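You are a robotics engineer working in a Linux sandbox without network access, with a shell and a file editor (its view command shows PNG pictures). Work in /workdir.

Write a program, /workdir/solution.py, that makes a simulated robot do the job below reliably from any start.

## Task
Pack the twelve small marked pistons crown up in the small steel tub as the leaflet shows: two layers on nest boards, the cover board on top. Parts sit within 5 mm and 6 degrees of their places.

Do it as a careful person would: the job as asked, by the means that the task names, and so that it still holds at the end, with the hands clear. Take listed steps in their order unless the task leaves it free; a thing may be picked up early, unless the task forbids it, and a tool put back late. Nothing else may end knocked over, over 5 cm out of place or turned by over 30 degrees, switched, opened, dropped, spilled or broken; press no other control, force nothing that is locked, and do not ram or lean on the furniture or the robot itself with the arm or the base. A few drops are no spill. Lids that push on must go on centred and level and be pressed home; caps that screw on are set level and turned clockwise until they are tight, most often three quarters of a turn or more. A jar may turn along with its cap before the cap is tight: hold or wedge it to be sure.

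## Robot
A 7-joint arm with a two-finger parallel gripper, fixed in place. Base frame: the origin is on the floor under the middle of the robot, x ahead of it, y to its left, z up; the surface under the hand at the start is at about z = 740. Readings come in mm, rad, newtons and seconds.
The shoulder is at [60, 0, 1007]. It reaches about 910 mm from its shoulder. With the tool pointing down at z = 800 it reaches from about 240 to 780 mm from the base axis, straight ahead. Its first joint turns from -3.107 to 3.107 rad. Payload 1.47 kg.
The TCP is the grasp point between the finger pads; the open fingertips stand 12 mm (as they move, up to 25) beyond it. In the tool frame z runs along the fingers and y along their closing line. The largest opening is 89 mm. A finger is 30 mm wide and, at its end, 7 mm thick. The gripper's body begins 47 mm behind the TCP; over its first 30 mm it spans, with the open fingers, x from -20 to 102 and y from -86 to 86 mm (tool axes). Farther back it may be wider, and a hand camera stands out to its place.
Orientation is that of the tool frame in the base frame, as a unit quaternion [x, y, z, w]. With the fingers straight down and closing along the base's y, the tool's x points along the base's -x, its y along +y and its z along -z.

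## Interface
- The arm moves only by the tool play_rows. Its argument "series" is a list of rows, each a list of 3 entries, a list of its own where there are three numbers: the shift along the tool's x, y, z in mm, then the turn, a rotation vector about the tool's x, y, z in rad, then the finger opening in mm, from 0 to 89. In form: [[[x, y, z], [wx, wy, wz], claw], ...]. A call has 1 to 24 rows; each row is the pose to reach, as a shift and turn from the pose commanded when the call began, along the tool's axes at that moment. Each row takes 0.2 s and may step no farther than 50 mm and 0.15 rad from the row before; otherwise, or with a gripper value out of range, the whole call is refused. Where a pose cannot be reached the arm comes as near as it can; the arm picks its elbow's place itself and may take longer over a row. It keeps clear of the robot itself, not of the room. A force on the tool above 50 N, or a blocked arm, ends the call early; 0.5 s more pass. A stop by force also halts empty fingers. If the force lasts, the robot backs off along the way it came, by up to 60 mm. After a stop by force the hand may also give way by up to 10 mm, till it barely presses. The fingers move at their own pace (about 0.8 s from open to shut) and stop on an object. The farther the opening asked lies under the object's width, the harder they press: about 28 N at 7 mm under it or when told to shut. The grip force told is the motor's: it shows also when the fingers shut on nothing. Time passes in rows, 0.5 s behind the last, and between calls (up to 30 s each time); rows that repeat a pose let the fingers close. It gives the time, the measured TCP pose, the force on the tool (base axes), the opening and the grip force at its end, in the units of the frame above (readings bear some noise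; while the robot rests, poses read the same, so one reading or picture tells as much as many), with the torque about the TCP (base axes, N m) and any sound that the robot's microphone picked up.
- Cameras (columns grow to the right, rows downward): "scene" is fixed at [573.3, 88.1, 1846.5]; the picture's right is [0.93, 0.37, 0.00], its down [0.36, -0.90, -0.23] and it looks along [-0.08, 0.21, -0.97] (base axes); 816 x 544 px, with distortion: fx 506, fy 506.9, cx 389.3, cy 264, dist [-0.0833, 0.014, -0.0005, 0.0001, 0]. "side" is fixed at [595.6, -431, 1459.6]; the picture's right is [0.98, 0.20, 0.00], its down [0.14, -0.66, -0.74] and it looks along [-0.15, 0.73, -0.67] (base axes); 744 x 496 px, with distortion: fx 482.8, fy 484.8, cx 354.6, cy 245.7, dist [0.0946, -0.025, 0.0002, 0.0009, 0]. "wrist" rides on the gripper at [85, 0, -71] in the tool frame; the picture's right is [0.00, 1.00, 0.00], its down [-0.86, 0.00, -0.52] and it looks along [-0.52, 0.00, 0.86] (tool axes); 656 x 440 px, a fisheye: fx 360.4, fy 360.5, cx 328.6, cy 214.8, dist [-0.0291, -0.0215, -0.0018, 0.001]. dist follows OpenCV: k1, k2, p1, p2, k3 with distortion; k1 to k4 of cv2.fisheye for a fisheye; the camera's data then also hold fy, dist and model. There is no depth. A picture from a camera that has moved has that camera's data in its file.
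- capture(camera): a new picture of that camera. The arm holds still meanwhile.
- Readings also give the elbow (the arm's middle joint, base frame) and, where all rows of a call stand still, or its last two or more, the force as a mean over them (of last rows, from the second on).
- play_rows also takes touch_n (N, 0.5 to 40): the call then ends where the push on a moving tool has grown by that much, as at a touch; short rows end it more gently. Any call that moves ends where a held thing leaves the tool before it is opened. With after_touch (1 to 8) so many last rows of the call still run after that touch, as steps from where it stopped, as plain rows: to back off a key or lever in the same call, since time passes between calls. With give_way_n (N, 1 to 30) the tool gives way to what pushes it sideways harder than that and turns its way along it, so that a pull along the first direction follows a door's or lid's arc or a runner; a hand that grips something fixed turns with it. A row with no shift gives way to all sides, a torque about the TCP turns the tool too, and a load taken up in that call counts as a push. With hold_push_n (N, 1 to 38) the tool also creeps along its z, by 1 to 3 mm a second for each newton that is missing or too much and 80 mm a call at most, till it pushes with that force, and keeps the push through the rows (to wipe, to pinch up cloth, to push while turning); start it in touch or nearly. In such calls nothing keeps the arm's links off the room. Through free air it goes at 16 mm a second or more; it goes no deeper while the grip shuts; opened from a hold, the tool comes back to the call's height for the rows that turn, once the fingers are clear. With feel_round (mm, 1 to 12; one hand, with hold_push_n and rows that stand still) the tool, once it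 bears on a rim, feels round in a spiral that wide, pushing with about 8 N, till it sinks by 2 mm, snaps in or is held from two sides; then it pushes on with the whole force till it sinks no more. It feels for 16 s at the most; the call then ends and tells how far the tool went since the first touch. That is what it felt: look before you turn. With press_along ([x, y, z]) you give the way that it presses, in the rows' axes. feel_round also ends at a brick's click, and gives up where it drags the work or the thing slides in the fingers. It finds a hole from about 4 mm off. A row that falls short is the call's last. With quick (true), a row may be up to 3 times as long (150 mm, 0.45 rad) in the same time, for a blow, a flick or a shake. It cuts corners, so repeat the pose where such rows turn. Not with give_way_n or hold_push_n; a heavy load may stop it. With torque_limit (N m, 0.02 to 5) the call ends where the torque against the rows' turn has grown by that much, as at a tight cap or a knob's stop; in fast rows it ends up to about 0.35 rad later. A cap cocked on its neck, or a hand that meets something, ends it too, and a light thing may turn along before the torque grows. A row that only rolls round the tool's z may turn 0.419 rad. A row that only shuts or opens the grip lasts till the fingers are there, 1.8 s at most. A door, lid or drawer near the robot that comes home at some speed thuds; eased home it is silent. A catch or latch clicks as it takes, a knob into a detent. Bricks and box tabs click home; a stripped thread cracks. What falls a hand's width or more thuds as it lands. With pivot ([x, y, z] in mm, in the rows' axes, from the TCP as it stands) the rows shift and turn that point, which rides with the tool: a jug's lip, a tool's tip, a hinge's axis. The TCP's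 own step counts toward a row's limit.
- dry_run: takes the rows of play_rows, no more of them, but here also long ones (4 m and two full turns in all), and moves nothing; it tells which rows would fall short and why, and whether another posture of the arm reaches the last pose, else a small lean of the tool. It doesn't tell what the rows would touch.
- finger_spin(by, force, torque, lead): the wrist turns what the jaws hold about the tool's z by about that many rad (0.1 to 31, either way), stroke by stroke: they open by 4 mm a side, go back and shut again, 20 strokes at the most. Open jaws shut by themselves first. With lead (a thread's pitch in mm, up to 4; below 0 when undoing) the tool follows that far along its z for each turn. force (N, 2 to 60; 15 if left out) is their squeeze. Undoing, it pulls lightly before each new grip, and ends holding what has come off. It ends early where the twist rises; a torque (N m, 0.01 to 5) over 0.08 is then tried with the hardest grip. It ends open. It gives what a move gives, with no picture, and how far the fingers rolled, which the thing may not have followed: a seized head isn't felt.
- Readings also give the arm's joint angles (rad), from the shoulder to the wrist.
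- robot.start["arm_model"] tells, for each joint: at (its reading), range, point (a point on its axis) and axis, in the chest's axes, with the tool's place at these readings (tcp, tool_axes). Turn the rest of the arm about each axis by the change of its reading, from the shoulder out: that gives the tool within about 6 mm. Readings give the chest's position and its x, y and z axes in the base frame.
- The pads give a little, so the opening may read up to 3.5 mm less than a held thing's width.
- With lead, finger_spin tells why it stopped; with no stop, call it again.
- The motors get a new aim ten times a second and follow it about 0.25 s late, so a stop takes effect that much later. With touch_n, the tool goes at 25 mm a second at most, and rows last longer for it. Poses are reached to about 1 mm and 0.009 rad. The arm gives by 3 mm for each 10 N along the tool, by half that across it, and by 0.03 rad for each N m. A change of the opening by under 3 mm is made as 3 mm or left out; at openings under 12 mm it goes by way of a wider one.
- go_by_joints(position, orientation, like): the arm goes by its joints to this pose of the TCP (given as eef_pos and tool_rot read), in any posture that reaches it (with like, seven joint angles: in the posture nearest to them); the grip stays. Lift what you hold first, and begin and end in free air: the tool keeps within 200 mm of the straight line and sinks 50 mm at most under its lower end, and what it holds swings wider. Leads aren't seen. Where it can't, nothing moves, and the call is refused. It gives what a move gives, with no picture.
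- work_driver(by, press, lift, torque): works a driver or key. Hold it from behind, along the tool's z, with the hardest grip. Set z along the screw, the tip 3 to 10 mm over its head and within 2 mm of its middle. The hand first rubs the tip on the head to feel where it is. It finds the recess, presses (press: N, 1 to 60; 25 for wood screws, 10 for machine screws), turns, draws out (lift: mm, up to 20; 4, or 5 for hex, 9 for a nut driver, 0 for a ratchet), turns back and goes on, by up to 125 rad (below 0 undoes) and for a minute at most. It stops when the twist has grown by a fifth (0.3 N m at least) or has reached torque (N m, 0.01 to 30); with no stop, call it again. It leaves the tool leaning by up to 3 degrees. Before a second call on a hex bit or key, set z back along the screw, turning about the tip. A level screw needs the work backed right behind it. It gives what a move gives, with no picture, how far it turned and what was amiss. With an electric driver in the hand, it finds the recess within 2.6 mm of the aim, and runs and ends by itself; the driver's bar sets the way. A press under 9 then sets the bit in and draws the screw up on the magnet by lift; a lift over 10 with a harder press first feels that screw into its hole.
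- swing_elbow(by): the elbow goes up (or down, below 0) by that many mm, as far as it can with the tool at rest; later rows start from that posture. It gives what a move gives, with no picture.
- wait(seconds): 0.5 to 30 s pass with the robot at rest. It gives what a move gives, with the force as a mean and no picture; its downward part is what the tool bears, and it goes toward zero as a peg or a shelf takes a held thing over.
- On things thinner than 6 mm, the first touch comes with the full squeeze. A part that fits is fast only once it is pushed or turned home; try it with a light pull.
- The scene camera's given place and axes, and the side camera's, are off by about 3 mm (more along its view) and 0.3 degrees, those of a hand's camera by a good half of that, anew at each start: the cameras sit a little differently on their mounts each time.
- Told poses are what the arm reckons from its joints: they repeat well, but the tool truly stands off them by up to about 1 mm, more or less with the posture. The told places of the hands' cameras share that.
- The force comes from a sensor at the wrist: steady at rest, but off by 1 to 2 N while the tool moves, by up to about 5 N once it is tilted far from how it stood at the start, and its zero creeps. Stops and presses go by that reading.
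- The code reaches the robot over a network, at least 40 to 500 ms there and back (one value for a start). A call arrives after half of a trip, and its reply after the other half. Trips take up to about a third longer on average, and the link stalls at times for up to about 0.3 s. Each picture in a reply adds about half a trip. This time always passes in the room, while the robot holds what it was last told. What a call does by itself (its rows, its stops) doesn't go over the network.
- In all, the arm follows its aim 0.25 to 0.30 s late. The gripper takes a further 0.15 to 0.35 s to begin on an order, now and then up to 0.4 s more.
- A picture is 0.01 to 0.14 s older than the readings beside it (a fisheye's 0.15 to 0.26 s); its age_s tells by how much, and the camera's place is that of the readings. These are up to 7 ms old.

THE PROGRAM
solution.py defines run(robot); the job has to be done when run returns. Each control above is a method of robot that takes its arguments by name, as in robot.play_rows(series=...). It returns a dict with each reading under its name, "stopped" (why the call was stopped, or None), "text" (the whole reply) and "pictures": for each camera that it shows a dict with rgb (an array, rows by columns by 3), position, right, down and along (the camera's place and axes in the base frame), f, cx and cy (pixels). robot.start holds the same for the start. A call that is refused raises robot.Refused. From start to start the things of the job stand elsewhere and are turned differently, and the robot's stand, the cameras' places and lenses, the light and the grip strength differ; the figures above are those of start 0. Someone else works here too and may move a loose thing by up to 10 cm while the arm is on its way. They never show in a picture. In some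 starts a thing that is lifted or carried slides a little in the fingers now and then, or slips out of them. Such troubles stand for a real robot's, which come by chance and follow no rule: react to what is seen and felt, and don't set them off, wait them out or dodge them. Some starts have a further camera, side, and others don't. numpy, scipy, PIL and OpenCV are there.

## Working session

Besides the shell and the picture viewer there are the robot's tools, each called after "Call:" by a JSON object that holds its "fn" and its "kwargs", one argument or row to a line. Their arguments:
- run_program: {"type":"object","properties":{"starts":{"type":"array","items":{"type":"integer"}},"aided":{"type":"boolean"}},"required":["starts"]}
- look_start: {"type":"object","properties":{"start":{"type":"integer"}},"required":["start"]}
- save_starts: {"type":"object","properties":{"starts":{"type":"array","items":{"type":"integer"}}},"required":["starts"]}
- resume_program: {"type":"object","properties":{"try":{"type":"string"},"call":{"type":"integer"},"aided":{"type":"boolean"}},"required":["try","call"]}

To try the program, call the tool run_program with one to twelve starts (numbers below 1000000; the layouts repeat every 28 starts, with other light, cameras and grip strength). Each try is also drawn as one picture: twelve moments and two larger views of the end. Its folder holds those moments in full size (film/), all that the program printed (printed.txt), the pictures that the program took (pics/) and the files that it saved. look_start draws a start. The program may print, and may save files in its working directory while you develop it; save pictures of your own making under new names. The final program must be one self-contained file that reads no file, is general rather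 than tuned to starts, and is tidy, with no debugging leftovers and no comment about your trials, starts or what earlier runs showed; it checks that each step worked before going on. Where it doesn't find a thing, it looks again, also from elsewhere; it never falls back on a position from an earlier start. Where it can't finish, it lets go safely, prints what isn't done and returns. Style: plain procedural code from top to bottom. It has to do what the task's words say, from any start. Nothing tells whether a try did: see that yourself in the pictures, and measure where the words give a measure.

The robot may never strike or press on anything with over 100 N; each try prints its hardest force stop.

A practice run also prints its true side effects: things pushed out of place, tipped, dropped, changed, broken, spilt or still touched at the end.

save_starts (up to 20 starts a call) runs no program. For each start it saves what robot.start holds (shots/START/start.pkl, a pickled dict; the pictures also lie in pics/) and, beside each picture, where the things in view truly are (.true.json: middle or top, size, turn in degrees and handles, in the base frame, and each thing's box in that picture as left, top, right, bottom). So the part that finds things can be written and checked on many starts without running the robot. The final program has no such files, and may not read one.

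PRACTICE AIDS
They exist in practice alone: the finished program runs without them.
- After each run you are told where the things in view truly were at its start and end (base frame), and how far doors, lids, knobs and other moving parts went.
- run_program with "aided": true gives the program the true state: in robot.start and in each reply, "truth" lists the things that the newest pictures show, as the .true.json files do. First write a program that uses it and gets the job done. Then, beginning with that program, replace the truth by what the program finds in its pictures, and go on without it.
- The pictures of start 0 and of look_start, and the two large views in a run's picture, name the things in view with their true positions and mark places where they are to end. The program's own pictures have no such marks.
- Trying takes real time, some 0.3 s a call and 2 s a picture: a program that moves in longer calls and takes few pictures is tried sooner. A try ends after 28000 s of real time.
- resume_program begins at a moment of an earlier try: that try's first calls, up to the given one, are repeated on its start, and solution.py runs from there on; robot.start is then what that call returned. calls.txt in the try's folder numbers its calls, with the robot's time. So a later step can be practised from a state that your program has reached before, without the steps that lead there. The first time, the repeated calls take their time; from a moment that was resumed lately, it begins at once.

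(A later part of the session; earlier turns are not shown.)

```bash
cd /workdir && head -c 29000 dev/p6.py
```

```text
# ---------------------------------------------------------------- taking stock

def begin(robot):
    """Takes the first readings and finds from the scene camera in which direction the table is."""
    note(robot.start)
    camera = inverse(arm['tool']) @ prepare(robot.start['pictures']['wrist'])['pose']
    arm.update(camera=camera, mount=np.eye(4), opening=14.0, load=None)
    T, half = flat(*SHOULDER[:2], TABLE), (800, 800)
    green = mosaic([prepare(robot.start['pictures']['scene'])], T, half, 8.0, 'green')[0]
    places = grid(T, half, 8.0)[..., :2] - SHOULDER[:2]
    radius = np.linalg.norm(places, axis=-1)
    x, y = unit(places)[(green > 0.5) & (radius > 350) & (radius < 800)].sum(0)
    world['ahead'] = np.arctan2(y, x)


def set_tub(pose):
    """Takes a new pose of the tub, keeping its label side, and moves what lies in it along."""
    if 'tub' in world:
        if abs(wrap(yaw_of(pose) - yaw_of(world['tub']))) > np.pi / 2:
            pose = pose @ flat(0, 0, 0, np.pi)
        for thing in world['stack'] + list(world['packed'].values()):
            thing['pose'] = pose @ inverse(world['tub']) @ thing['pose']
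    world['tub'] = pose


def wanted():
    """How many boards and pistons are not yet packed."""
    layers = len(world['stack'])
    return 3 - layers, 0 if layers == 3 else 12 - 6 * max(layers - 1, 0) - len(world['packed'])


def list_things(views):
    """Finds the tub and the loose boards and pistons in views of the table."""
    middle = polar(world['ahead'], 540, TABLE + RADIUS)
    tub, score = detect_tub(views, middle, 450)
    tub, share = refine(views, tub, tub_outlines, LEVEL)
    dbg(f'tub {score:.2f} {share:.2f}', end=' ')
    if score > 0.3 and share > 0.5:
        set_tub(flat(*tub[:2, 3], RIM, yaw_of(tub)))
    if 'tub' not in world:
        return
    map_table(views)
    outside = [without_tub(view) for view in views]
    world['boards'] = detect_boards(outside, middle, 620)
    world['pistons'] = [p for p in world['pistons'] if in_tub(p['pose'])]
    found = [detect_standing(view, flat(*view['pose'][:2, 3], TABLE + HEIGHT / 2), (390, 390)) for view in outside]
    for piston in sorted(sum(found, []), key=lambda p: -p['steepness']):
        if all(apart(piston['pose'], other['pose']) > 40 for other in world['pistons']):
            world['pistons'].append(piston)
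    if len(world['pistons']) < wanted()[1]:
        detect_fallen(outside, flat(*middle), (560, 560), wanted()[1] - len(world['pistons']))


def survey(robot, attempt):
    """Looks over the table, each time from other places and from more of them if something is missing."""
    arm['opening'] = 14.0
    views, aside, nearer = [], 0.05 * np.sin(2.0 * attempt), 25 * np.sin(1.3 * attempt)
    for places in SURVEYS:
        for side, radius, roll in places:
            views.append(look_down(robot, polar(world['ahead'] + side + aside, radius, 0), 1250, nearer, roll))
        list_things(views)
        if len(world['boards']) >= wanted()[0] and len(world['pistons']) >= wanted()[1]:
            break
    if 'tub' not in world:
        raise Trouble('the tub is not to be seen')
    dbg(f'{len(world["boards"])} loose boards and', ''.join(p['kind'][0] for p in world['pistons']), f'in {len(views)} views')
    return views


def calibrate(robot):
    """Measures how the wrist camera sits on the hand, with the cover board as a target."""
    covers = [board['pose'] for board in world['boards'] if board['kind'] == 'cover']
    if not covers:
        raise Trouble('the cover board is not to be seen')
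    views = []
    for roll in (-2.1, 0.0, 2.1):
        travel(robot, frame([*covers[0][:2, 3], CEILING + 26], aim(azimuth(covers[0][:3, 3]) + roll)))
        views.append(look(robot))
    mount, share = fit_mount(views, covers[0])
    if share < 0.6:
        raise Trouble('the cover board is not where it was')
    arm['mount'] = arm['mount'] @ mount
    world['calibrated'] = True


def find_label(robot, views):
    """Turns the tub's pose so that the wall with the label lies towards -v."""
    places = sorted(carry(world['tub'], [[0, 230, 0], [0, -230, 0]]), key=distance)
    for place, roll in zip(places, (0.0, 1.3)):
        if not any(label_contrast(views, world['tub'])):
            views = [look_down(robot, place, 1040, 0, roll)]
    front, back = label_contrast(views, world['tub'])
    if not (front or back):
        raise Trouble('the label of the tub is not to be seen')
    in_front = front > back if front and back else front > 1.4 if front else back < 1.4
    world['tub'] = world['tub'] @ flat(0, 0, 0, 0.0 if in_front else np.pi)
    world['labelled'] = True


def take_stock(robot, attempt):
    """Finds all things anew; the first time also the label of the tub and the mount of the camera."""
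    go_home(robot)
    while 'taken' in world:
        retrieve_board(robot)
    views = survey(robot, attempt)
    if not world.get('labelled'):
        find_label(robot, views)
    if not world.get('calibrated'):
        calibrate(robot)


def look_into_tub(robot):
    """A picture of the tub from above; corrects the tub's pose by it."""
    for _ in range(3):
        view = look_down(robot, world['tub'][:3, 3], 1140, 50)
        pose, share = refine([view], world['tub'], tub_outlines, LEVEL)
        if share > 0.6 and apart(pose, world['tub']) < 20:
            set_tub(flat(*pose[:2, 3], RIM, yaw_of(pose)))
            return view
        set_tub(detect_tub([view], world['tub'][:3, 3], 280)[0])
    raise Trouble('the tub cannot be made out')


def wood_share(view, T, half):
    wood, seen = patch(view, T, half, 2.0, 'wood', 'seen')
    return (wood * seen).sum() / max(seen.sum(), 1.0)


def check_board(view):
    """Adds the next board to the stack if it lies in the tub as it should."""
    kind = 'cover' if len(world['stack']) == 2 else 'nest'
    place = board_place()
    if wood_share(view, place, BOARD - 25) < 0.75:
        return
    pose, share = refine([view], place, BOARD_OUTLINES[kind], [3.0, 3.0, 4.0, 0.03, 0.03, 0.03])
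    miss = np.abs(box_corners(pose, BOARD, 0, 0) - box_corners(place, BOARD, 0, 0)).max()
    dbg(f'{kind}: share {share:.2f} miss {miss:.1f}', np.round((inverse(place) @ pose)[:3, 3], 1))
    if share > 0.6 and miss < 5:
        world['stack'].append({'kind': kind, 'pose': flat(*pose[:3, 3], yaw_of(pose))})
        world['packed'] = {}
        world.pop('taken', None)


def check_pockets(view):
    """Sorts the pistons in the tub into packed and astray, and gives the pockets that are free."""
    nest, rest = world['stack'][-1], copy_of(view)
    pistons = detect_standing(view, shifted(nest['pose'], (HEIGHT / 2 - POCKET_DEPTH + 2) * UP), TUB_INSIDE + 10)
    for piston in pistons:
        hide_piston(rest, piston['pose'])
    nest['pose'] = refine([rest], nest['pose'], nest_outlines, [2.0, 2.0, 0.01, 1e-6, 1e-6, 0.01], (4, 2, 2))[0]
    world['packed'], world['pistons'] = {}, [p for p in world['pistons'] if not in_tub(p['pose'])]
    notes = []  #D
    for piston in pistons:
        misses = [piston['pose'][:3, 3] - piston_place(k)[:3, 3] for k in range(len(POCKETS))]
        pocket = int(np.argmin(np.linalg.norm(misses, axis=1)))
        notes.append((pocket, np.round(misses[pocket], 1).tolist()))  #D
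        if piston['kind'] == 'up' and np.hypot(*misses[pocket][:2]) < 3.5 and misses[pocket][2] < 4.0:
            world['packed'][pocket] = piston
        else:
            world['pistons'].append(dict(piston, kind='fallen'))
    dbg('   ', sorted(notes))
    return [k for k, centre in enumerate(POCKETS)
            if k not in world['packed'] and wood_share(rest, nest['pose'] @ flat(*centre, 0), (20, 20)) > 0.8]


def inspect_tub(robot):
    """Looks what lies in the tub, and gives the free pockets."""
    view = look_into_tub(robot)
    if len(world['stack']) < 3 and len(world['packed']) == (6 if world['stack'] else 0):
        check_board(view)
    if len(world['stack']) not in (1, 2):
        return []
    free = check_pockets(view)
    missing = wanted()[1] - len(world['pistons'])
    if missing > 0:
        views = [view] + [look_down(robot, carry(world['tub'], [u, 0, 0]), 1110, 50) for u in (80, -80)]
        detect_fallen(views, shifted(world['stack'][-1]['pose'], 35 * UP), TUB_INSIDE + 20, missing)
    return free


# ---------------------------------------------------------------- handling

def forget(key, thing):
    world[key] = [other for other in world[key] if other is not thing]


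def take(robot, thing, tool, width, doubt=0.0):
    """Comes down on a thing, at the end along its own upright, with the fingers open and grasps it."""
    come_down(robot, shifted(tool, 35 * thing['pose'][:3, 2]), 15)
    if feel_down(robot, tool, 5.0, 5) > 3:
        raise Trouble('the fingers met something on their way down')
    grasp(robot, thing, inverse(arm['tool']) @ thing['pose'], width, doubt)


def pull_tub(robot, by):
    """Takes the tub by its near wall and draws it towards the robot."""
    walls = [world['tub'] @ flat(0, 0, 0, k * np.pi / 2) @ flat(0, TUB_INSIDE[1 - k % 2] + 4, 0) for k in range(4)]
    wall = min(walls, key=lambda T: np.linalg.norm(T[:3, 3] - SHOULDER))
    tool = best_tool(any_yaw(wall, 180), grip_of(0.0, (0.0, 4.0)), 30.0, blocks()[:1])[1]
    if tool is None:
        raise Trouble('the wall of the tub is out of reach')
    arm['opening'] = 30.0
    travel(robot, tool)
    if feel_down(robot, tool, 5.0, 5) > 3:
        raise Trouble('the fingers met something at the wall of the tub')
    set_fingers(robot, 0)
    feel_down(robot, shifted(arm['tool'], by), 4.0, 30)
    set_fingers(robot, 30)
    set_tub(shifted(world['tub'], (arm['tool'][:3, 3] - tool[:3, 3]) * [1, 1, 0]))


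def draw_board(robot, board):
    """Hooks a fingertip into a pocket of a far board and draws it nearer."""
    tool, way = plan_draw(board)
    if tool is None:
        raise Trouble('a board lies out of reach')
    arm['opening'] = 0.0
    travel(robot, tool)
    come_down(robot, tool, 50)
    if feel_down(robot, tool, 5.0, 5) > 3:
        raise Trouble('the fingertip met something above the pocket')
    feel_down(robot, shifted(tool, way), 5.0, 20)
    moved = (arm['tool'][:3, 3] - tool[:3, 3]) @ unit(way) - (np.linalg.norm(way) - DRAW)
    board['pose'] = shifted(board['pose'], max(moved, 0) * unit(way))
    glide(robot, [shifted(arm['tool'], -6 * unit(way))])


def measure_board_in_hand(robot):
    """Finds how the fingers hold the board now, even if it has swung between them, and gives its pose."""
    view, load, best = look(robot), arm['load'], (None, 0.0)
    pivot = frame([0, 0, fingertip(arm['width']) - 10], np.eye(3))
    for swing in (0.0, 0.15, -0.15, 0.3, -0.3, 0.45, -0.45):
        if best[1] < 0.65:
            start = view['tool'] @ nudge(pivot, [0, 0, 0, 0, swing, 0]) @ inverse(pivot) @ load['grip']
            fit = refine([view], start, BOARD_OUTLINES[load['thing']['kind']],
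                         [3.0, 3.0, 3.0, 0.04, 0.04, 0.03], (14, 8, 4, 2, 2))
            best = max(best, fit, key=lambda option: option[1])
    pose, share = best
    if share < 0.5:
        load['corners'] = box_corners(np.eye(4), BOARD, -85, 0)
        raise Trouble('the board cannot be made out in the hand')
    d = inverse(view['tool'] @ load['grip']) @ pose  #D
    dbg(f'  in hand {share:.2f}', np.round(d[:3, 3], 1), np.round(np.degrees(Rotation.from_matrix(d[:3, :3]).as_rotvec()), 1))
    load['grip'] = inverse(view['tool']) @ pose
    return pose


def enter_tub(robot, place):
    """Dips the held board into the tub, shifting it away from where it bears on the rim. Gives the tool's goal."""
    mouth = RIM + THICKNESS[arm['load']['thing']['kind']] - place[2, 3]
    for _ in range(6):
        measure_board_in_hand(robot)
        goal = place @ inverse(arm['load']['grip'])
        come_down(robot, goal, mouth + 5)
        free = robot.wait(seconds=0.5)
        glide(robot, [eased(shifted(goal, (mouth + h) * UP)) for h in (2, -1, -4)])
        dipped = robot.wait(seconds=0.5)
        push = dipped['force'][2] - free['force'][2]
        x, y, _ = np.subtract(dipped['moment'], free['moment']) @ place[:3, :3]
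        dbg(f'  dip {-y:.3f} {x:.3f} {push:.1f}')
        if push < 1.1 and np.hypot(x, y) < 0.1:
            return goal
        place = place @ flat(*(1.5 * unit(np.array([y, -x]) / BOARD)), 0)
        glide(robot, [shifted(arm['tool'], 10 * UP)])
    raise Trouble('a board keeps catching on the rim of the tub')


def pack_board(robot):
    """Lays the next board in the tub."""
    kind = 'cover' if len(world['stack']) == 2 else 'nest'
    boards = [board for board in world['boards'] if board['kind'] == kind]
    if not boards:
        raise Trouble(f'no {kind} board is to be seen')
    board = min(boards, key=lambda b: (plan_board(b)[0], np.linalg.norm(b['pose'][:3, 3] - SHOULDER)))
    arm['opening'] = 26.0
    view = look_down(robot, board['pose'][:3, 3], 1060, 40)
    view = without_tub(view)
    near = [b for b in detect_boards([view], board['pose'][:3, 3], 230) if b['kind'] == kind]
    pose = min((b['pose'] for b in near), key=lambda T: apart(T, board['pose']), default=board['pose'])
    pose, share = refine([view], pose, BOARD_OUTLINES[kind], LEVEL, (10, 6, 3, 2, 2))
    if share < 0.6 or apart(pose, board['pose']) > 30:
        raise Trouble(f'the {kind} board is not where it was')
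    board['pose'] = pose
    cost, grip, width, goal = plan_board(board)
    if cost == np.inf:
        dbg('draw')
        return draw_board(robot, board)
    place = goal @ grip
    dbg(f'{kind}: lean {np.degrees(lean_of(goal)):.0f} width {width} share {share:.2f}')
    arm['opening'] = float(width + 20)
    take(robot, board, pose @ inverse(grip), width)
    away = way_from_rim(board)
    if away.any():
        dbg('  away', np.round(away, 1))
        glide(robot, [eased(shifted(arm['tool'], 4 * UP + way)) for way in (0, away)])
        arm['load']['rest'] = shifted(pose, away)
    forget('boards', board)
    world['taken'] = {'kind': kind, 'pose': shifted(pose, away), 'searches': 0}
    travel(robot, goal)
    goal = enter_tub(robot, place)
    if arm['tool'][2, 3] > goal[2, 3] + 8 and feel_down(robot, shifted(goal, 5 * UP), 5.0, 6) > 5:
        measure_board_in_hand(robot)
        raise Trouble(f'the {kind} board met something on its way down')
    feel_down(robot, shifted(goal, -2 * UP), 1.2, 3)
    pose = measure_board_in_hand(robot)
    miss = np.abs(box_corners(pose, BOARD, 0, 0) - box_corners(place, BOARD, 0, 0))[:, 2].max()
    dbg(f'  left {arm["tool"][2, 3] - goal[2, 3]:.1f} miss {miss:.1f}')
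    if miss > 5:
        raise Trouble(f'the {kind} board did not go down into the tub')
    release(robot, 10)


def retrieve_board(robot):
    """Looks where the board last taken has ended and, unless it lies flat on the table, lays it back where it was."""
    taken = world.pop('taken')
    if taken['searches'] < 4:
        world['taken'] = dict(taken, searches=taken['searches'] + 1)
    way = np.linspace(taken['pose'][:3, 3], world['tub'][:3, 3], 3)
    views = [look_down(robot, point, 1220 - 15 * taken['searches'], 60) for point in way]
    pose, share = fit_askew(views, taken['kind'], way[1])
    dbg(f'retrieve {share:.2f}', np.round(pose[:3, 3], 1), np.round(pose[:3, 2], 2))
    if share < 0.5:
        return
    if box_corners(pose, BOARD, 0, 0)[:, 2].max() < TABLE + THICKNESS[taken['kind']] + 4:
        world.pop('taken', None)
        return
    board = dict(taken, pose=pose)
    cost, grip, width, goal = plan_board(board, any_yaw(taken['pose'], 180))
    if cost == np.inf:
        raise Trouble('a board lies askew and out of reach')
    dbg(f'  cost {cost:.1f} width {width} lean {np.degrees(lean_of(goal)):.0f}')
    arm['opening'], tool = float(width + 20), pose @ inverse(grip)
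    travel(robot, eased(shifted(tool, 130 * UP)))
    take(robot, board, tool, width)
    arm['load']['rest'] = goal @ grip
    travel(robot, goal)
    let_go(robot)


def centre_layer(robot, tool, move):
    """Slides the uppermost nest board with its pistons by its tab."""
    nest = world['stack'][-1]
    nest['centrings'] = nest.get('centrings', 0) + 1
    arm['opening'] = 2 * TAB[0] + 10
    travel(robot, tool)
    take(robot, nest, tool, 2 * TAB[0])
    goal = move @ arm['tool']
    for _ in range(2):
        feel_down(robot, goal, 1.0, 20)
    release(robot, 10)


def take_piston(robot, piston, grip, wish):
    """Looks at a standing piston from close by and grasps it, with the hand twisted as wished if there is room."""
    arm['opening'] = PICK
    tool = pick_tool(piston, grip, wish)[1]
    travel(robot, viewing(tool, piston['pose'][:3, 3] + 30 * UP))
    view = look(robot)
    near = [p for p in detect_standing(view, piston['pose'], (45, 45), 0.5) if apart(p['pose'], piston['pose']) < 8]
    if not near or near[0]['kind'] != piston['kind']:
        raise Trouble('a piston is not where it was')
    middle = near[0]['pose'][:3, 3]
    piston['pose'] = flat(*middle, heading_of(tool))
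    take(robot, piston, piston['pose'] @ inverse(grip), 2 * RADIUS)


def examine(robot, piston):
    """Looks at a fallen piston from close by and from both sides, to learn how it lies or stands."""
    middle = piston['pose'][:3, 3]
    side = unit(np.cross(UP, middle - SHOULDER))
    views = [look_down(robot, middle + step * side, 1110, 50) for step in (70, -70, 0)]
    forget('pistons', piston)
    pose, quality = fit_fallen(views, middle)
    dbg('examine', np.round(pose[:3, 3]), np.round(pose[:3, 2], 2), round(float(quality), 2))
    if quality < 0.6:
        raise Trouble('a fallen piston is not where it was')
    piston['pose'] = pose
    if pose[2, 2] > 0.97 and not in_tub(pose):
        for standing in detect_standing(views[-1], flat(*pose[:3, 3]), (45, 45)):
            if apart(standing['pose'], pose) < 8:
                piston.update(standing)
    world['pistons'].append(piston)


def take_fallen(robot, piston):
    """Grasps a fallen piston. Tells whether it lies level in the hand, with its axis across the closing line."""
    _, tool, opening = plan_fallen(piston)
    if tool is None:
        raise Trouble('there is no room to take a fallen piston')
    arm['opening'], pose = float(opening), piston['pose']
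    level = flat(*pose[:2, 3], pose[2, 3] - resting_height(pose[:3, 2]) + HEIGHT / 2, heading_of(tool))
    piston['pose'] = level
    dbg(f'  take fallen lean {np.degrees(lean_of(tool)):.0f} opening {opening:.0f}')
    travel(robot, tool)
    take(robot, piston, tool, 2 * RADIUS, 6.0)
    return abs(pose[:3, 2] @ level[:3, 0]) > 0.97 and abs(pose[2, 2]) < 0.15


def carry_low(robot, goal):
    """Keeps the held piston low, where a fall does no harm, for as much of the way as is free. Tells if that is all."""
    load = arm['load']
    poses = [] if in_tub(arm['tool']) else plan_low_carry(goal)
    if not poses:
        return False
    glide(robot, poses)
    for passed in line_to(*poses, 0.3) @ load['grip']:
        if gaps(passed[None, :3, 3], blocks(load['thing'])[1:])[0].min() > RADIUS + 15:
            load['rest'] = flat(*passed[:2, 3], TABLE + HEIGHT / 2, yaw_of(passed))
    return stride(poses[-1], frame([*goal[:2, 3], poses[-1][2, 3]], goal[:3, :3])) < 0.01


def measure_piston_in_hand(view):
    """Finds how the fingers hold the piston now. Gives its pose and how far it has slid or swung."""
    load = arm['load']
    held, best = view['tool'] @ load['grip'], (None, 0.0)
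    for swing in (0.0, 0.25, -0.25):
        for slide in (0.0, 7.0, 14.0):
            if best[1] < 0.68:
                fit = refine([view], nudge(held, [0, 0, -slide, 0, swing, 0]), upright_outlines,
                             [3.0, 1.0, 5.0, 0.005, 0.08, 1e-6], (14, 8, 4, 2, 2))
                best = max(best, fit, key=lambda option: option[1] + 0.03 * (option is best))
    pose, share = best
    if share < 0.5:
        raise Trouble('the piston cannot be made out in the hand')
    d = inverse(held) @ pose  #D
    dbg(f'  hand {share:.2f}', np.round(d[:3, 3], 1), round(np.degrees(Rotation.from_matrix(d[:3, :3]).as_rotvec())[1], 1), end=' ')
    load['grip'] = inverse(view['tool']) @ pose
    return pose, np.linalg.norm(carry(pose, load['corners']) - carry(held, load['corners']), axis=1).max()


def aim_at_pocket(robot, pocket, tool):
    """Measures the held piston and the pocket in one picture, and gives the tool's pose with the piston seated."""
    nest, load = world['stack'][-1], arm['load']
    travel(robot, viewing(tool, carry(nest['pose'], [*POCKETS[pocket], 0])))
    view = look(robot)
    pose = measure_piston_in_hand(view)[0]
    for T in [pose] + [piston['pose'] for piston in world['packed'].values()]:
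        hide_piston(view, T)
    free = [centre for k, centre in enumerate(POCKETS) if k not in world['packed']]
    board = refine([view], nest['pose'], pocket_outlines(free), [3.0, 3.0, 0.01, 1e-6, 1e-6, 0.01], (6, 3, 2))[0]
    board, seen = refine([view], board, pocket_outlines([POCKETS[pocket]]), [1.0, 1.0, 0.01, 1e-6, 1e-6, 1e-6], (2, 2))
    if seen < 0.55 or wood_share(view, board @ flat(*POCKETS[pocket], 0), (20, 20)) < 0.9:
        raise Trouble('the pocket is not where it was')
    dbg(f'pocket {seen:.2f}', np.round((board - nest['pose'])[:2, 3], 1), end=' ')
    nest['pose'] = board
    place = flat(*piston_place(pocket)[:3, 3], heading_of(tool))
    return place @ inverse(load['grip'])


def pack_piston(robot, pocket, piston, grip, tool):
    """Sets an upright piston in a pocket."""
    dbg(f'pocket {pocket} lean {np.degrees(lean_of(tool)):.0f} tw {np.degrees(twist(tool)):.0f}', end='')
    take_piston(robot, piston, grip, twist(tool))
    carry_low(robot, tool)
    if measure_piston_in_hand(look(robot))[1] > 7:
        raise Trouble('the piston has slid in the fingers')
    seated = aim_at_pocket(robot, pocket, tool)
    come_down(robot, seated, HEIGHT + 8)
    if feel_down(robot, shifted(seated, (POCKET_DEPTH + 4) * UP), 5.0, 5) > 5:
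        raise Trouble('the piston met something above its pocket')
    if feel_down(robot, shifted(seated, DROP * UP), 1.0, 3) > 1.3:
        dbg('left', np.round((arm['tool'] - seated)[:3, 3], 1), end=' ')
        down = arm['tool'][:3, :3].T @ -UP
        play(robot, [arm['tool']] * 2, hold_push_n=8, feel_round=3, press_along=down.tolist())
        dbg('FEEL', np.round((arm['tool'] - seated)[:3, 3], 1), end=' ')
        check_hold()
        if arm['tool'][2, 3] - seated[2, 3] > 3.8:
            raise Trouble('the piston did not go into its pocket')
    dbg()
    release(robot, RELEASE - 2 * RADIUS)
    forget('pistons', piston)


def set_down(robot, goal):
    """Lowers the load from a little above the goal until it stands."""
    if feel_down(robot, shifted(goal, 5 * UP), 5.0, 5) < 2:
        feel_down(robot, shifted(goal, -4 * UP), 1.2, 3)


def pitch(robot, place, first, last, lifts):
    """Leans the hand from one angle to another about the middle of a piston."""
    leans = np.linspace(first, last, int(abs(last - first) / 0.12) + 2)
    tools = [shifted(place, lifts * UP) @ inverse(middle_grip(lean)) for lean in leans]
    glide(robot, tools[:1] + tools)


def quarter_turn(robot, place, lean, lying):
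    """With the fingers open round a piston at the place, tips it over by a quarter turn."""
    before, after = (shifted(place, (RADIUS - HEIGHT / 2) * k * UP) for k in (lying, not lying))
    pitch(robot, before, lean, TURN_FROM, 0)
    grasp(robot, {'kind': 'fallen'}, middle_grip(TURN_FROM), 2 * RADIUS)
    pitch(robot, place, TURN_FROM, TURN_FROM + np.pi / 2, 20)
    set_down(robot, after @ inverse(middle_grip(TURN_FROM + np.pi / 2)))
    release(robot, 12)


def prepare_piston(robot):
    """Brings a piston that cannot be packed as it is to a free place and, if there is room, stands it up there."""
    piston, place, turnable = plan_move()
    dbg('prepare', piston['kind'], np.round(piston['pose'][:2, 3]), np.round(place[:2, 3]), turnable, round(np.degrees(wrap(yaw_of(place) - azimuth(place[:3, 3])))))
    if piston['kind'] == 'fallen':
        examine(robot, piston)
        if piston['kind'] != 'fallen':
            return
        quarters = int(take_fallen(robot, piston))
    else:
        take_piston(robot, piston, easiest_grip(piston), wrap(yaw_of(place) - azimuth(place[:3, 3])))
        quarters = 2 * (piston['kind'] == 'down')
    grip = arm['load']['grip']
    goal = place @ inverse(grip) if turnable else best_tool(any_yaw(place), grip, PICK, blocks(piston))[1]
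    if goal is None:
        raise Trouble('there is no room to set a piston down')
    if carry_low(robot, goal):
        glide(robot, [shifted(goal, HOVER * UP)])
    else:
        travel(robot, goal)
        come_down(robot, goal, 30)
    set_down(robot, goal)
    release(robot, 12)
    piston['pose'] = flat(*place[:3, 3])
    if turnable and quarters:
        quarter_turn(robot, place, lean_of(goal), quarters == 1)
    if turnable and quarters == 2:
        quarter_turn(robot, place, TURN_FROM + np.pi / 2, True)
        piston['kind'] = 'up'


def put_back(robot):
    """Sets what the hand still holds down where it came from, or on the last free place that it passed."""
    load = arm['load']
    if load and arm['width'] > load['width'] - 3:
        goal = load['rest'] @ inverse(load['grip'])
        far = apart(arm['tool'] @ load['grip'], load['rest']) > 15
        if far and (load['thing']['kind'] in THICKNESS or in_tub(load['rest']) or not carry_low(robot, goal)):
            travel(robot, goal)
            come_down(robot, goal, 50)
        set_down(robot, goal)


def lift_clear(robot):
    """Opens the hand and lifts it straight up."""
    arm['load'] = None
    set_fingers(robot, min(arm['width'] + 7, 89))
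    rise = max(raised(arm['tool'])[2, 3], 960.0) - arm['tool'][2, 3]
    glide(robot, plumb(arm['tool'], min(rise, 30), rise))


def let_go(robot):
    for step in (put_back, lift_clear):
        try:
            step(robot)
        except (Trouble, robot.Refused) as trouble:
            print(f'While letting go: {trouble}')


# ---------------------------------------------------------------- the job

def next_step(robot):
    """Looks into the tub and does the next step of the leaflet."""
    arm['opening'] = max(arm['opening'], RELEASE) if world['stack'] else 89.0
    free = inspect_tub(robot)
    if 'taken' in world:
        raise Trouble('the last board does not lie as it should')
    if len(world['stack']) == 3:
        return
    if len(world['stack']) < 2 and ('settled' not in world or apart(world['settled'], world['tub']) > 25):
        by = plan_pull()
        if by.any():
            dbg('pull', by)
            pull_tub(robot, by)
        world['settled'] = world['tub']
        if by.any():
            return
    if any(in_the_way(piston) for piston in world['pistons']):
        return prepare_piston(robot)
    if not world['stack']:
        return pack_board(robot)
    if len(world['packed']) == 6:
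        plan = plan_centring()
        return centre_layer(robot, *plan) if plan else pack_board(robot)
    plan = plan_piston(free)
    if plan:
        return pack_piston(robot, *plan)
    return prepare_piston(robot)


def run(robot):
    begin(robot)
    troubles, in_vain, least, unsure = 0, 0, np.inf, True
    while wanted()[0] and in_vain < PATIENCE:
        try:
            if unsure:
                take_stock(robot, troubles)
                unsure = False
            next_step(robot)
        except (Trouble, robot.Refused) as trouble:
            dbg('\nTrouble:', arm['time'], trouble)
            print(f'Looking again: {trouble}')
            troubles, in_vain, unsure = troubles + 1, in_vain + 1, True
            let_go(robot)
        in_vain = 0 if sum(wanted()) < least else in_vain + 1
        least = min(least, sum(wanted()))
    boards, pistons = wanted()
    if boards:
        print(f'Not done: {boards} of the 3 boards and {pistons} of the 12 pistons are not packed.')
    else:
        print('All twelve pistons are packed and the cover board is on.')
```

Call:
{"fn": "run_program", "kwargs": {
  "starts": [77,78,79,80,81,82,83,84,85,86,87,88]
}}

```text
start 77: the program ran to its end; ended at 1261 s after 510 calls; force stops 0; side effects: none; picture: runs/029_start77/film.png
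truly, at the start (base frame, mm): 
truly, at the end (base frame, mm): small steel tub middle [511.0, 448.0, 794.0], turned -45.0 degrees; nest board middle [512.0, 450.0, 811.0], turned -46.0 degrees; small marked piston middle [485.0, 535.0, 770.0], turned -90.0 degrees; small marked piston middle [600.0, 418.0, 770.0], turned -42.0 degrees; small marked piston middle [543.0, 478.0, 770.0], turned 52.0 degrees; small marked piston middle [542.0, 478.0, 819.0], turned 33.0 degrees; small marked piston middle [484.0, 537.0, 819.0], turned 112.0 degrees; small marked piston middle [599.0, 418.0, 819.0], turned -112.0 degrees; nest board middle [513.0, 449.0, 762.0], turned 135.0 degrees; small marked piston middle [485.0, 419.0, 770.0], turned 74.0 degrees; small marked piston middle [483.0, 421.0, 819.0], turned -86.0 degrees; small marked piston middle [428.0, 478.0, 770.0], turned 157.0 degrees; small marked piston middle [425.0, 479.0, 819.0], turned -161.0 degrees; small marked piston middle [540.0, 362.0, 819.0], turned -110.0 degrees; small marked piston middle [541.0, 360.0, 770.0], turned 114.0 degrees; cover board middle [511.0, 447.0, 856.0], turned -45.0 degrees
Looking again: a move was stopped: stopped in row 6: the held thing left the tool; the commanded pose is now the measured one
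Looking again: the arm fell short of a pose
All twelve pistons are packed and the cover board is on.

start 78: the program ran to its end; ended at 1086 s after 458 calls; force stops 0; side effects: none; picture: runs/029_start78/film.png
truly, at the start (base frame, mm): 
truly, at the end (base frame, mm): small steel tub middle [592.0, 432.0, 794.0], turned -47.0 degrees; nest board middle [593.0, 431.0, 811.0], turned 133.0 degrees; small marked piston middle [504.0, 464.0, 770.0], turned -11.0 degrees; small marked piston middle [679.0, 402.0, 770.0], turned -41.0 degrees; small marked piston middle [563.0, 406.0, 770.0], turned 41.0 degrees; small marked piston middle [619.0, 344.0, 819.0], turned -10.0 degrees; small marked piston middle [567.0, 520.0, 819.0], turned 97.0 degrees; small marked piston middle [679.0, 399.0, 819.0], turned -133.0 degrees; nest board middle [592.0, 433.0, 762.0], turned 133.0 degrees; small marked piston middle [618.0, 345.0, 770.0], turned 167.0 degrees; small marked piston middle [564.0, 404.0, 819.0], turned -98.0 degrees; small marked piston middle [566.0, 522.0, 770.0], turned 97.0 degrees; small marked piston middle [506.0, 463.0, 819.0], turned -133.0 degrees; small marked piston middle [624.0, 459.0, 819.0], turned -123.0 degrees; small marked piston middle [623.0, 461.0, 770.0], turned 6.0 degrees; cover board middle [593.0, 433.0, 856.0], turned -47.0 degrees
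Looking again: the piston cannot be made out in the hand
All twelve pistons are packed and the cover board is on.

start 79: the program ran to its end; ended at 972 s after 442 calls; force stops 0; side effects: none; picture: runs/029_start79/film.png
truly, at the start (base frame, mm): 
truly, at the end (base frame, mm): small steel tub middle [647.0, 357.0, 794.0], turned -45.0 degrees; nest board middle [649.0, 357.0, 762.0], turned -45.0 degrees; small marked piston middle [620.0, 445.0, 819.0], turned 146.0 degrees; small marked piston middle [679.0, 386.0, 770.0], turned -94.0 degrees; small marked piston middle [678.0, 271.0, 770.0], turned -97.0 degrees; small marked piston middle [679.0, 270.0, 819.0], turned -71.0 degrees; small marked piston middle [562.0, 386.0, 819.0], turned 106.0 degrees; small marked piston middle [735.0, 329.0, 819.0], turned -174.0 degrees; nest board middle [648.0, 356.0, 811.0], turned -45.0 degrees; small marked piston middle [736.0, 327.0, 770.0], turned -83.0 degrees; small marked piston middle [678.0, 385.0, 819.0], turned 91.0 degrees; small marked piston middle [621.0, 444.0, 770.0], turned -111.0 degrees; small marked piston middle [620.0, 328.0, 770.0], turned -130.0 degrees; small marked piston middle [619.0, 326.0, 819.0], turned 172.0 degrees; small marked piston middle [561.0, 384.0, 770.0], turned -140.0 degrees; cover board middle [649.0, 358.0, 856.0], turned -45.0 degrees
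Looking again: the fingers shut to 40.1 mm instead of 52.0 mm
All twelve pistons are packed and the cover board is on.

start 80: the program ran to its end; ended at 1137 s after 523 calls; force stops 0; side effects: none; picture: runs/029_start80/film.png
truly, at the start (base frame, mm): 
truly, at the end (base frame, mm): small steel tub middle [610.0, 407.0, 794.0], turned -42.0 degrees; nest board middle [611.0, 407.0, 762.0], turned -42.0 degrees; small marked piston middle [645.0, 323.0, 770.0], turned -116.0 degrees; small marked piston middle [639.0, 436.0, 770.0], turned 15.0 degrees; small marked piston middle [575.0, 493.0, 819.0], turned 17.0 degrees; small marked piston middle [699.0, 383.0, 819.0], turned 62.0 degrees; small marked piston middle [523.0, 433.0, 819.0], turned 140.0 degrees; small marked piston middle [644.0, 324.0, 819.0], turned 95.0 degrees; nest board middle [610.0, 408.0, 811.0], turned 138.0 degrees; small marked piston middle [524.0, 432.0, 770.0], turned 108.0 degrees; small marked piston middle [583.0, 378.0, 819.0], turned -24.0 degrees; small marked piston middle [578.0, 494.0, 770.0], turned 7.0 degrees; small marked piston middle [584.0, 377.0, 770.0], turned -49.0 degrees; small marked piston middle [638.0, 438.0, 819.0], turned -110.0 degrees; small marked piston middle [698.0, 383.0, 770.0], turned 143.0 degrees; cover board middle [610.0, 407.0, 856.0], turned -42.0 degrees
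Looking again: the piston did not go into its pocket
Looking again: a move was stopped: stopped in row 16: the held thing left the tool; the commanded pose is now the measured one
All twelve pistons are packed and the cover board is on.

start 81: the program ran to its end; ended at 934 s after 440 calls; force stops 0; side effects: none; picture: runs/029_start81/film.png
truly, at the start (base frame, mm): 
truly, at the end (base frame, mm): small steel tub middle [626.0, 400.0, 794.0], turned -47.0 degrees; nest board middle [627.0, 401.0, 762.0], turned -47.0 degrees; small marked piston middle [653.0, 314.0, 770.0], turned -71.0 degrees; small marked piston middle [656.0, 430.0, 770.0], turned -30.0 degrees; small marked piston middle [598.0, 374.0, 770.0], turned 31.0 degrees; small marked piston middle [653.0, 313.0, 819.0], turned -44.0 degrees; small marked piston middle [540.0, 433.0, 819.0], turned 150.0 degrees; small marked piston middle [713.0, 367.0, 819.0], turned -159.0 degrees; nest board middle [626.0, 401.0, 811.0], turned -47.0 degrees; small marked piston middle [711.0, 369.0, 770.0], turned 99.0 degrees; small marked piston middle [597.0, 373.0, 819.0], turned -43.0 degrees; small marked piston middle [602.0, 488.0, 770.0], turned -100.0 degrees; small marked piston middle [600.0, 488.0, 819.0], turned 166.0 degrees; small marked piston middle [657.0, 429.0, 819.0], turned 159.0 degrees; small marked piston middle [541.0, 433.0, 770.0], turned 46.0 degrees; cover board middle [627.0, 400.0, 856.0], turned -47.0 degrees
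Looking again: the fingers shut to 0.0 mm instead of 6.0 mm
All twelve pistons are packed and the cover board is on.

start 82: the program ran to its end; ended at 1130 s after 477 calls; force stops 0; side effects: none; picture: runs/029_start82/film.png
truly, at the start (base frame, mm): 
truly, at the end (base frame, mm): small steel tub middle [666.0, 327.0, 794.0], turned -54.0 degrees; nest board middle [666.0, 327.0, 762.0], turned 126.0 degrees; small marked piston middle [699.0, 353.0, 770.0], turned -120.0 degrees; small marked piston middle [651.0, 419.0, 819.0], turned -23.0 degrees; small marked piston middle [633.0, 305.0, 770.0], turned 27.0 degrees; small marked piston middle [681.0, 238.0, 819.0], turned -35.0 degrees; small marked piston middle [585.0, 369.0, 819.0], turned -54.0 degrees; small marked piston middle [746.0, 285.0, 819.0], turned -177.0 degrees; nest board middle [666.0, 327.0, 811.0], turned -54.0 degrees; small marked piston middle [585.0, 371.0, 770.0], turned 68.0 degrees; small marked piston middle [632.0, 303.0, 819.0], turned -77.0 degrees; small marked piston middle [650.0, 419.0, 770.0], turned 12.0 degrees; small marked piston middle [680.0, 236.0, 770.0], turned -143.0 degrees; small marked piston middle [699.0, 352.0, 819.0], turned 162.0 degrees; small marked piston middle [746.0, 286.0, 770.0], turned -56.0 degrees; cover board middle [666.0, 327.0, 856.0], turned -54.0 degrees
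Looking again: the fingers shut to 40.3 mm instead of 52.0 mm
Looking again: a piston is not where it was
All twelve pistons are packed and the cover board is on.

start 83: the program ran to its end; ended at 1148 s after 498 calls; force stops 0; side effects: none; picture: runs/029_start83/film.png
truly, at the start (base frame, mm): 
truly, at the end (base frame, mm): small steel tub middle [550.0, 454.0, 794.0], turned 48.0 degrees; nest board middle [551.0, 456.0, 762.0], turned -132.0 degrees; small marked piston middle [573.0, 544.0, 770.0], turned 9.0 degrees; small marked piston middle [637.0, 490.0, 770.0], turned -126.0 degrees; small marked piston middle [580.0, 430.0, 770.0], turned 99.0 degrees; small marked piston middle [635.0, 487.0, 819.0], turned 27.0 degrees; small marked piston middle [527.0, 367.0, 819.0], turned 62.0 degrees; small marked piston middle [574.0, 544.0, 819.0], turned -104.0 degrees; nest board middle [551.0, 455.0, 811.0], turned -132.0 degrees; small marked piston middle [521.0, 483.0, 770.0], turned 129.0 degrees; small marked piston middle [583.0, 427.0, 819.0], turned -28.0 degrees; small marked piston middle [466.0, 422.0, 770.0], turned -139.0 degrees; small marked piston middle [465.0, 420.0, 819.0], turned -157.0 degrees; small marked piston middle [521.0, 483.0, 819.0], turned 149.0 degrees; small marked piston middle [525.0, 367.0, 770.0], turned -94.0 degrees; cover board middle [550.0, 455.0, 856.0], turned 48.0 degrees
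Looking again: the piston did not go into its pocket
Looking again: a move was stopped: stopped in row 5: the held thing left the tool; the commanded pose is now the measured one
Looking again: the piston has slid in the fingers
All twelve pistons are packed and the cover board is on.

start 84: the program ran to its end; ended at 1325 s after 581 calls; force stops 0; side effects: none; picture: runs/029_start84/film.png
truly, at the start (base frame, mm): 
truly, at the end (base frame, mm): small steel tub middle [539.0, 464.0, 794.0], turned -52.0 degrees; nest board middle [540.0, 463.0, 762.0], turned -52.0 degrees; small marked piston middle [508.0, 438.0, 819.0], turned 82.0 degrees; small marked piston middle [622.0, 423.0, 770.0], turned -17.0 degrees; small marked piston middle [574.0, 489.0, 770.0], turned 28.0 degrees; small marked piston middle [557.0, 372.0, 819.0], turned 22.0 degrees; small marked piston middle [509.0, 439.0, 770.0], turned 90.0 degrees; small marked piston middle [458.0, 503.0, 819.0], turned -145.0 degrees; nest board middle [540.0, 462.0, 811.0], turned 128.0 degrees; small marked piston middle [557.0, 374.0, 770.0], turned -138.0 degrees; small marked piston middle [574.0, 488.0, 819.0], turned 34.0 degrees; small marked piston middle [523.0, 552.0, 770.0], turned -104.0 degrees; small marked piston middle [523.0, 553.0, 819.0], turned -141.0 degrees; small marked piston middle [622.0, 424.0, 819.0], turned -132.0 degrees; small marked piston middle [458.0, 504.0, 770.0], turned 23.0 degrees; cover board middle [540.0, 466.0, 856.0], turned -52.0 degrees
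Looking again: a move was stopped: stopped in row 7: the held thing left the tool; the commanded pose is now the measured one
Looking again: a move was stopped: stopped in row 6: the held thing left the tool; the commanded pose is now the measured one
Looking again: the arm fell short of a pose
All twelve pistons are packed and the cover board is on.

start 85: the program ran to its end; ended at 1047 s after 428 calls; force stops 0; side effects: none; picture: runs/029_start85/film.png
truly, at the start (base frame, mm): small steel tub middle [589.0, 397.0, 794.0], turned -43.0 degrees; nest board middle [409.0, 626.0, 758.0], turned -140.0 degrees; small marked piston middle [169.0, 555.0, 763.0], turned -49.0 degrees; small marked piston middle [226.0, 497.0, 763.0], turned 6.0 degrees; small marked piston middle [310.0, 444.0, 763.0], turned 31.0 degrees; small marked piston middle [101.0, 500.0, 763.0], turned 103.0 degrees; small marked piston middle [175.0, 423.0, 763.0], turned 137.0 degrees; small marked piston middle [227.0, 348.0, 763.0], turned -167.0 degrees; nest board middle [799.0, 217.0, 758.0], turned 27.0 degrees; small marked piston middle [584.0, 155.0, 763.0], turned 43.0 degrees; small marked piston middle [671.0, 47.0, 763.0], turned 101.0 degrees; small marked piston middle [742.0, 1.0, 763.0], turned 146.0 degrees; small marked piston middle [512.0, 77.0, 763.0], turned 76.0 degrees; small marked piston middle [580.0, 18.0, 763.0], turned -136.0 degrees; small marked piston middle [637.0, -80.0, 763.0], turned 71.0 degrees; cover board middle [429.0, 247.0, 754.0], turned -45.0 degrees
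truly, at the end (base frame, mm): small steel tub middle [589.0, 397.0, 794.0], turned -43.0 degrees; nest board middle [590.0, 399.0, 762.0], turned 137.0 degrees; small marked piston middle [677.0, 373.0, 770.0], turned -63.0 degrees; small marked piston middle [618.0, 430.0, 770.0], turned -22.0 degrees; small marked piston middle [561.0, 369.0, 770.0], turned 3.0 degrees; small marked piston middle [618.0, 312.0, 819.0], turned 24.0 degrees; small marked piston middle [501.0, 426.0, 819.0], turned 107.0 degrees; small marked piston middle [675.0, 370.0, 819.0], turned -97.0 degrees; nest board middle [587.0, 397.0, 811.0], turned -44.0 degrees; small marked piston middle [621.0, 313.0, 770.0], turned -31.0 degrees; small marked piston middle [559.0, 368.0, 819.0], turned -104.0 degrees; small marked piston middle [558.0, 484.0, 770.0], turned -94.0 degrees; small marked piston middle [557.0, 485.0, 819.0], turned 107.0 degrees; small marked piston middle [617.0, 427.0, 819.0], turned 121.0 degrees; small marked piston middle [501.0, 424.0, 770.0], turned 132.0 degrees; cover board middle [589.0, 399.0, 856.0], turned -43.0 degrees
Looking again: the fingers shut to 40.5 mm instead of 52.0 mm
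All twelve pistons are packed and the cover board is on.

start 86: the program ran to its end; ended at 999 s after 465 calls; force stops 0; side effects: none; picture: runs/029_start86/film.png
truly, at the start (base frame, mm): 
truly, at the end (base frame, mm): small steel tub middle [598.0, 334.0, 794.0], turned 56.0 degrees; nest board middle [598.0, 333.0, 762.0], turned -124.0 degrees; small marked piston middle [565.0, 355.0, 770.0], turned -147.0 degrees; small marked piston middle [677.0, 378.0, 770.0], turned -145.0 degrees; small marked piston middle [520.0, 288.0, 819.0], turned 22.0 degrees; small marked piston middle [680.0, 378.0, 819.0], turned 2.0 degrees; small marked piston middle [588.0, 243.0, 819.0], turned 93.0 degrees; small marked piston middle [610.0, 425.0, 819.0], turned -105.0 degrees; nest board middle [600.0, 334.0, 811.0], turned -124.0 degrees; small marked piston middle [609.0, 423.0, 770.0], turned -86.0 degrees; small marked piston middle [633.0, 310.0, 819.0], turned -57.0 degrees; small marked piston middle [519.0, 289.0, 770.0], turned -34.0 degrees; small marked piston middle [632.0, 310.0, 770.0], turned 169.0 degrees; small marked piston middle [565.0, 356.0, 819.0], turned 103.0 degrees; small marked piston middle [586.0, 243.0, 770.0], turned 140.0 degrees; cover board middle [598.0, 333.0, 856.0], turned 56.0 degrees
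Looking again: a move was stopped: stopped in row 5: the held thing left the tool; the commanded pose is now the measured one
Looking again: the piston has slid in the fingers
Looking again: a move was stopped: stopped in row 6: the held thing left the tool; the commanded pose is now the measured one
All twelve pistons are packed and the cover board is on.

start 87: the program ran to its end; ended at 1005 s after 429 calls; force stops 0; side effects: none; picture: runs/029_start87/film.png
truly, at the start (base frame, mm): 
truly, at the end (base frame, mm): small steel tub middle [506.0, 430.0, 794.0], turned -43.0 degrees; nest board middle [507.0, 431.0, 762.0], turned 136.0 degrees; small marked piston middle [596.0, 404.0, 770.0], turned -37.0 degrees; small marked piston middle [537.0, 461.0, 770.0], turned -13.0 degrees; small marked piston middle [477.0, 516.0, 770.0], turned -162.0 degrees; small marked piston middle [535.0, 461.0, 819.0], turned 110.0 degrees; small marked piston middle [474.0, 517.0, 819.0], turned 103.0 degrees; small marked piston middle [595.0, 405.0, 819.0], turned -127.0 degrees; nest board middle [506.0, 430.0, 811.0], turned -43.0 degrees; small marked piston middle [480.0, 401.0, 770.0], turned -63.0 degrees; small marked piston middle [478.0, 399.0, 819.0], turned -76.0 degrees; small marked piston middle [420.0, 457.0, 770.0], turned -107.0 degrees; small marked piston middle [420.0, 455.0, 819.0], turned 147.0 degrees; small marked piston middle [538.0, 342.0, 819.0], turned -118.0 degrees; small marked piston middle [538.0, 344.0, 770.0], turned 170.0 degrees; cover board middle [507.0, 431.0, 856.0], turned -43.0 degrees
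Looking again: the fingers shut to 18.0 mm instead of 30.0 mm
All twelve pistons are packed and the cover board is on.

start 88: the program ran to its end; ended at 1024 s after 467 calls; force stops 0; side effects: none; picture: runs/029_start88/film.png
truly, at the start (base frame, mm): 
truly, at the end (base frame, mm): small steel tub middle [570.0, 451.0, 794.0], turned -127.0 degrees; nest board middle [571.0, 452.0, 762.0], turned 54.0 degrees; small marked piston middle [587.0, 543.0, 770.0], turned 178.0 degrees; small marked piston middle [490.0, 410.0, 770.0], turned -101.0 degrees; small marked piston middle [539.0, 475.0, 770.0], turned -68.0 degrees; small marked piston middle [489.0, 410.0, 819.0], turned 47.0 degrees; small marked piston middle [586.0, 543.0, 819.0], turned 97.0 degrees; small marked piston middle [554.0, 361.0, 819.0], turned -91.0 degrees; nest board middle [571.0, 451.0, 811.0], turned 53.0 degrees; small marked piston middle [603.0, 428.0, 770.0], turned -78.0 degrees; small marked piston middle [538.0, 475.0, 819.0], turned -26.0 degrees; small marked piston middle [652.0, 493.0, 770.0], turned 11.0 degrees; small marked piston middle [652.0, 493.0, 819.0], turned 159.0 degrees; small marked piston middle [603.0, 427.0, 819.0], turned -133.0 degrees; small marked piston middle [555.0, 362.0, 770.0], turned -175.0 degrees; cover board middle [571.0, 450.0, 856.0], turned -126.0 degrees
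Looking again: the fingers shut to 0.0 mm instead of 6.0 mm
Looking again: the piston did not go into its pocket
All twelve pistons are packed and the cover board is on.
```

```bash
cd /workdir && cat dev/off.py; cat dev/tr.py; ls runs/029_start77; python3 dev/off.py runs/029_*
```

```text
import sys,glob,pickle,numpy as np
sys.path.insert(0,'.')
from solution import *
for run in sys.argv[1:]:
    fs=sorted(glob.glob(f'{run}/state_*.pkl'),key=lambda f:int(f.split('_')[-1][:-4]))
    last={}
    for f in fs:
        w,a=pickle.load(open(f,'rb'))
        if len(w['packed'])==6: last[len(w['stack'])]=w
    out=run[-11:]
    for k,w in sorted(last.items()):
        n=inverse(w['tub'])@w['stack'][-1]['pose']
        P=np.array([carry(inverse(w['tub']),p['pose'][:3,3])[:2]-POCKETS[j] for j,p in w['packed'].items()])
        Q=np.array([carry(inverse(w['stack'][-1]['pose']),p['pose'][:3,3])[:2]-POCKETS[j] for j,p in w['packed'].items()])
        out+=f' | nest {n[0,3]:4.1f} {n[1,3]:4.1f} {np.degrees(yaw_of(n)):4.1f} tub-rel {np.hypot(*P.T).max():.1f} spread {np.hypot(*(Q-np.median(Q,0)).T).max():.1f}'
    print(out)
import numpy as np,sys
P=np.array([[u,v] for u in(-81,81,0) for v in(40.5,-40.5)])
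def ev(name,s):
    a=np.array(s.replace(',',' ').split(),float); t,yaw=a[:2],np.radians(a[2]); q=a[3:].reshape(-1,2)-t
    c,s_=np.cos(yaw),np.sin(yaw); uv=q@np.array([[c,-s_],[s_,c]])
    d=np.linalg.norm(uv[:,None]-P[None],axis=2).min(1)
    print(name,np.round(np.sort(d)[::-1][:5],1))
for l in sys.stdin:
    if l.strip(): ev(*l.split(':'))
calls.txt
film
film.png
log.txt
pics
printed.txt
solution.py
state_104.pkl
state_121.pkl
state_152.pkl
state_170.pkl
state_188.pkl
state_19.pkl
state_206.pkl
state_224.pkl
state_242.pkl
state_252.pkl
state_271.pkl
state_289.pkl
state_306.pkl
state_331.pkl
state_349.pkl
state_374.pkl
state_392.pkl
state_417.pkl
state_436.pkl
state_461.pkl
state_47.pkl
state_479.pkl
state_489.pkl
state_507.pkl
state_67.pkl
state_85.pkl
trace.txt
029_start77 | nest  1.2  1.3  0.1 tub-rel 2.5 spread 1.2 | nest -0.9  1.6 -0.3 tub-rel 1.7 spread 1.3
029_start78 | nest -1.1  0.1  0.2 tub-rel 3.0 spread 2.3 | nest  0.8 -0.1 -0.4 tub-rel 2.2 spread 3.0
029_start79 | nest  1.6  0.1 -0.0 tub-rel 2.6 spread 2.8 | nest  1.4  0.2 -0.1 tub-rel 2.7 spread 2.5
029_start80 | nest  0.6  0.4 -0.0 tub-rel 2.4 spread 1.6 | nest -0.4  1.1  0.3 tub-rel 1.5 spread 1.2
029_start81 | nest -0.3  1.3 -0.2 tub-rel 1.6 spread 1.2 | nest  0.0  0.5  0.1 tub-rel 1.8 spread 1.7
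029_start82 | nest -1.0 -0.1 -0.1 tub-rel 2.6 spread 2.7 | nest -0.7 -0.2 -0.1 tub-rel 1.9 spread 1.2
029_start83 | nest  2.6  0.3  0.1 tub-rel 2.3 spread 1.6 | nest  1.5 -0.5 -0.1 tub-rel 2.4 spread 2.0
029_start84 | nest  1.1  0.8 -0.0 tub-rel 2.1 spread 1.5 | nest  1.8  0.1  0.0 tub-rel 2.5 spread 1.3
029_start85 | nest -0.8  0.7  0.0 tub-rel 2.3 spread 1.9 | nest -1.5 -1.0 -0.6 tub-rel 2.7 spread 1.0
029_start86 | nest -0.9 -0.3 -0.1 tub-rel 2.4 spread 1.1 | nest  0.6 -1.3  0.3 tub-rel 2.0 spread 1.4
029_start87 | nest  0.0  1.5 -0.3 tub-rel 2.7 spread 1.4 | nest  0.1  0.2  0.3 tub-rel 2.3 spread 2.6
029_start88 | nest -1.2  0.4  0.0 tub-rel 1.6 spread 1.4 | nest -0.9 -0.0 -0.2 tub-rel 1.6 spread 1.2
```

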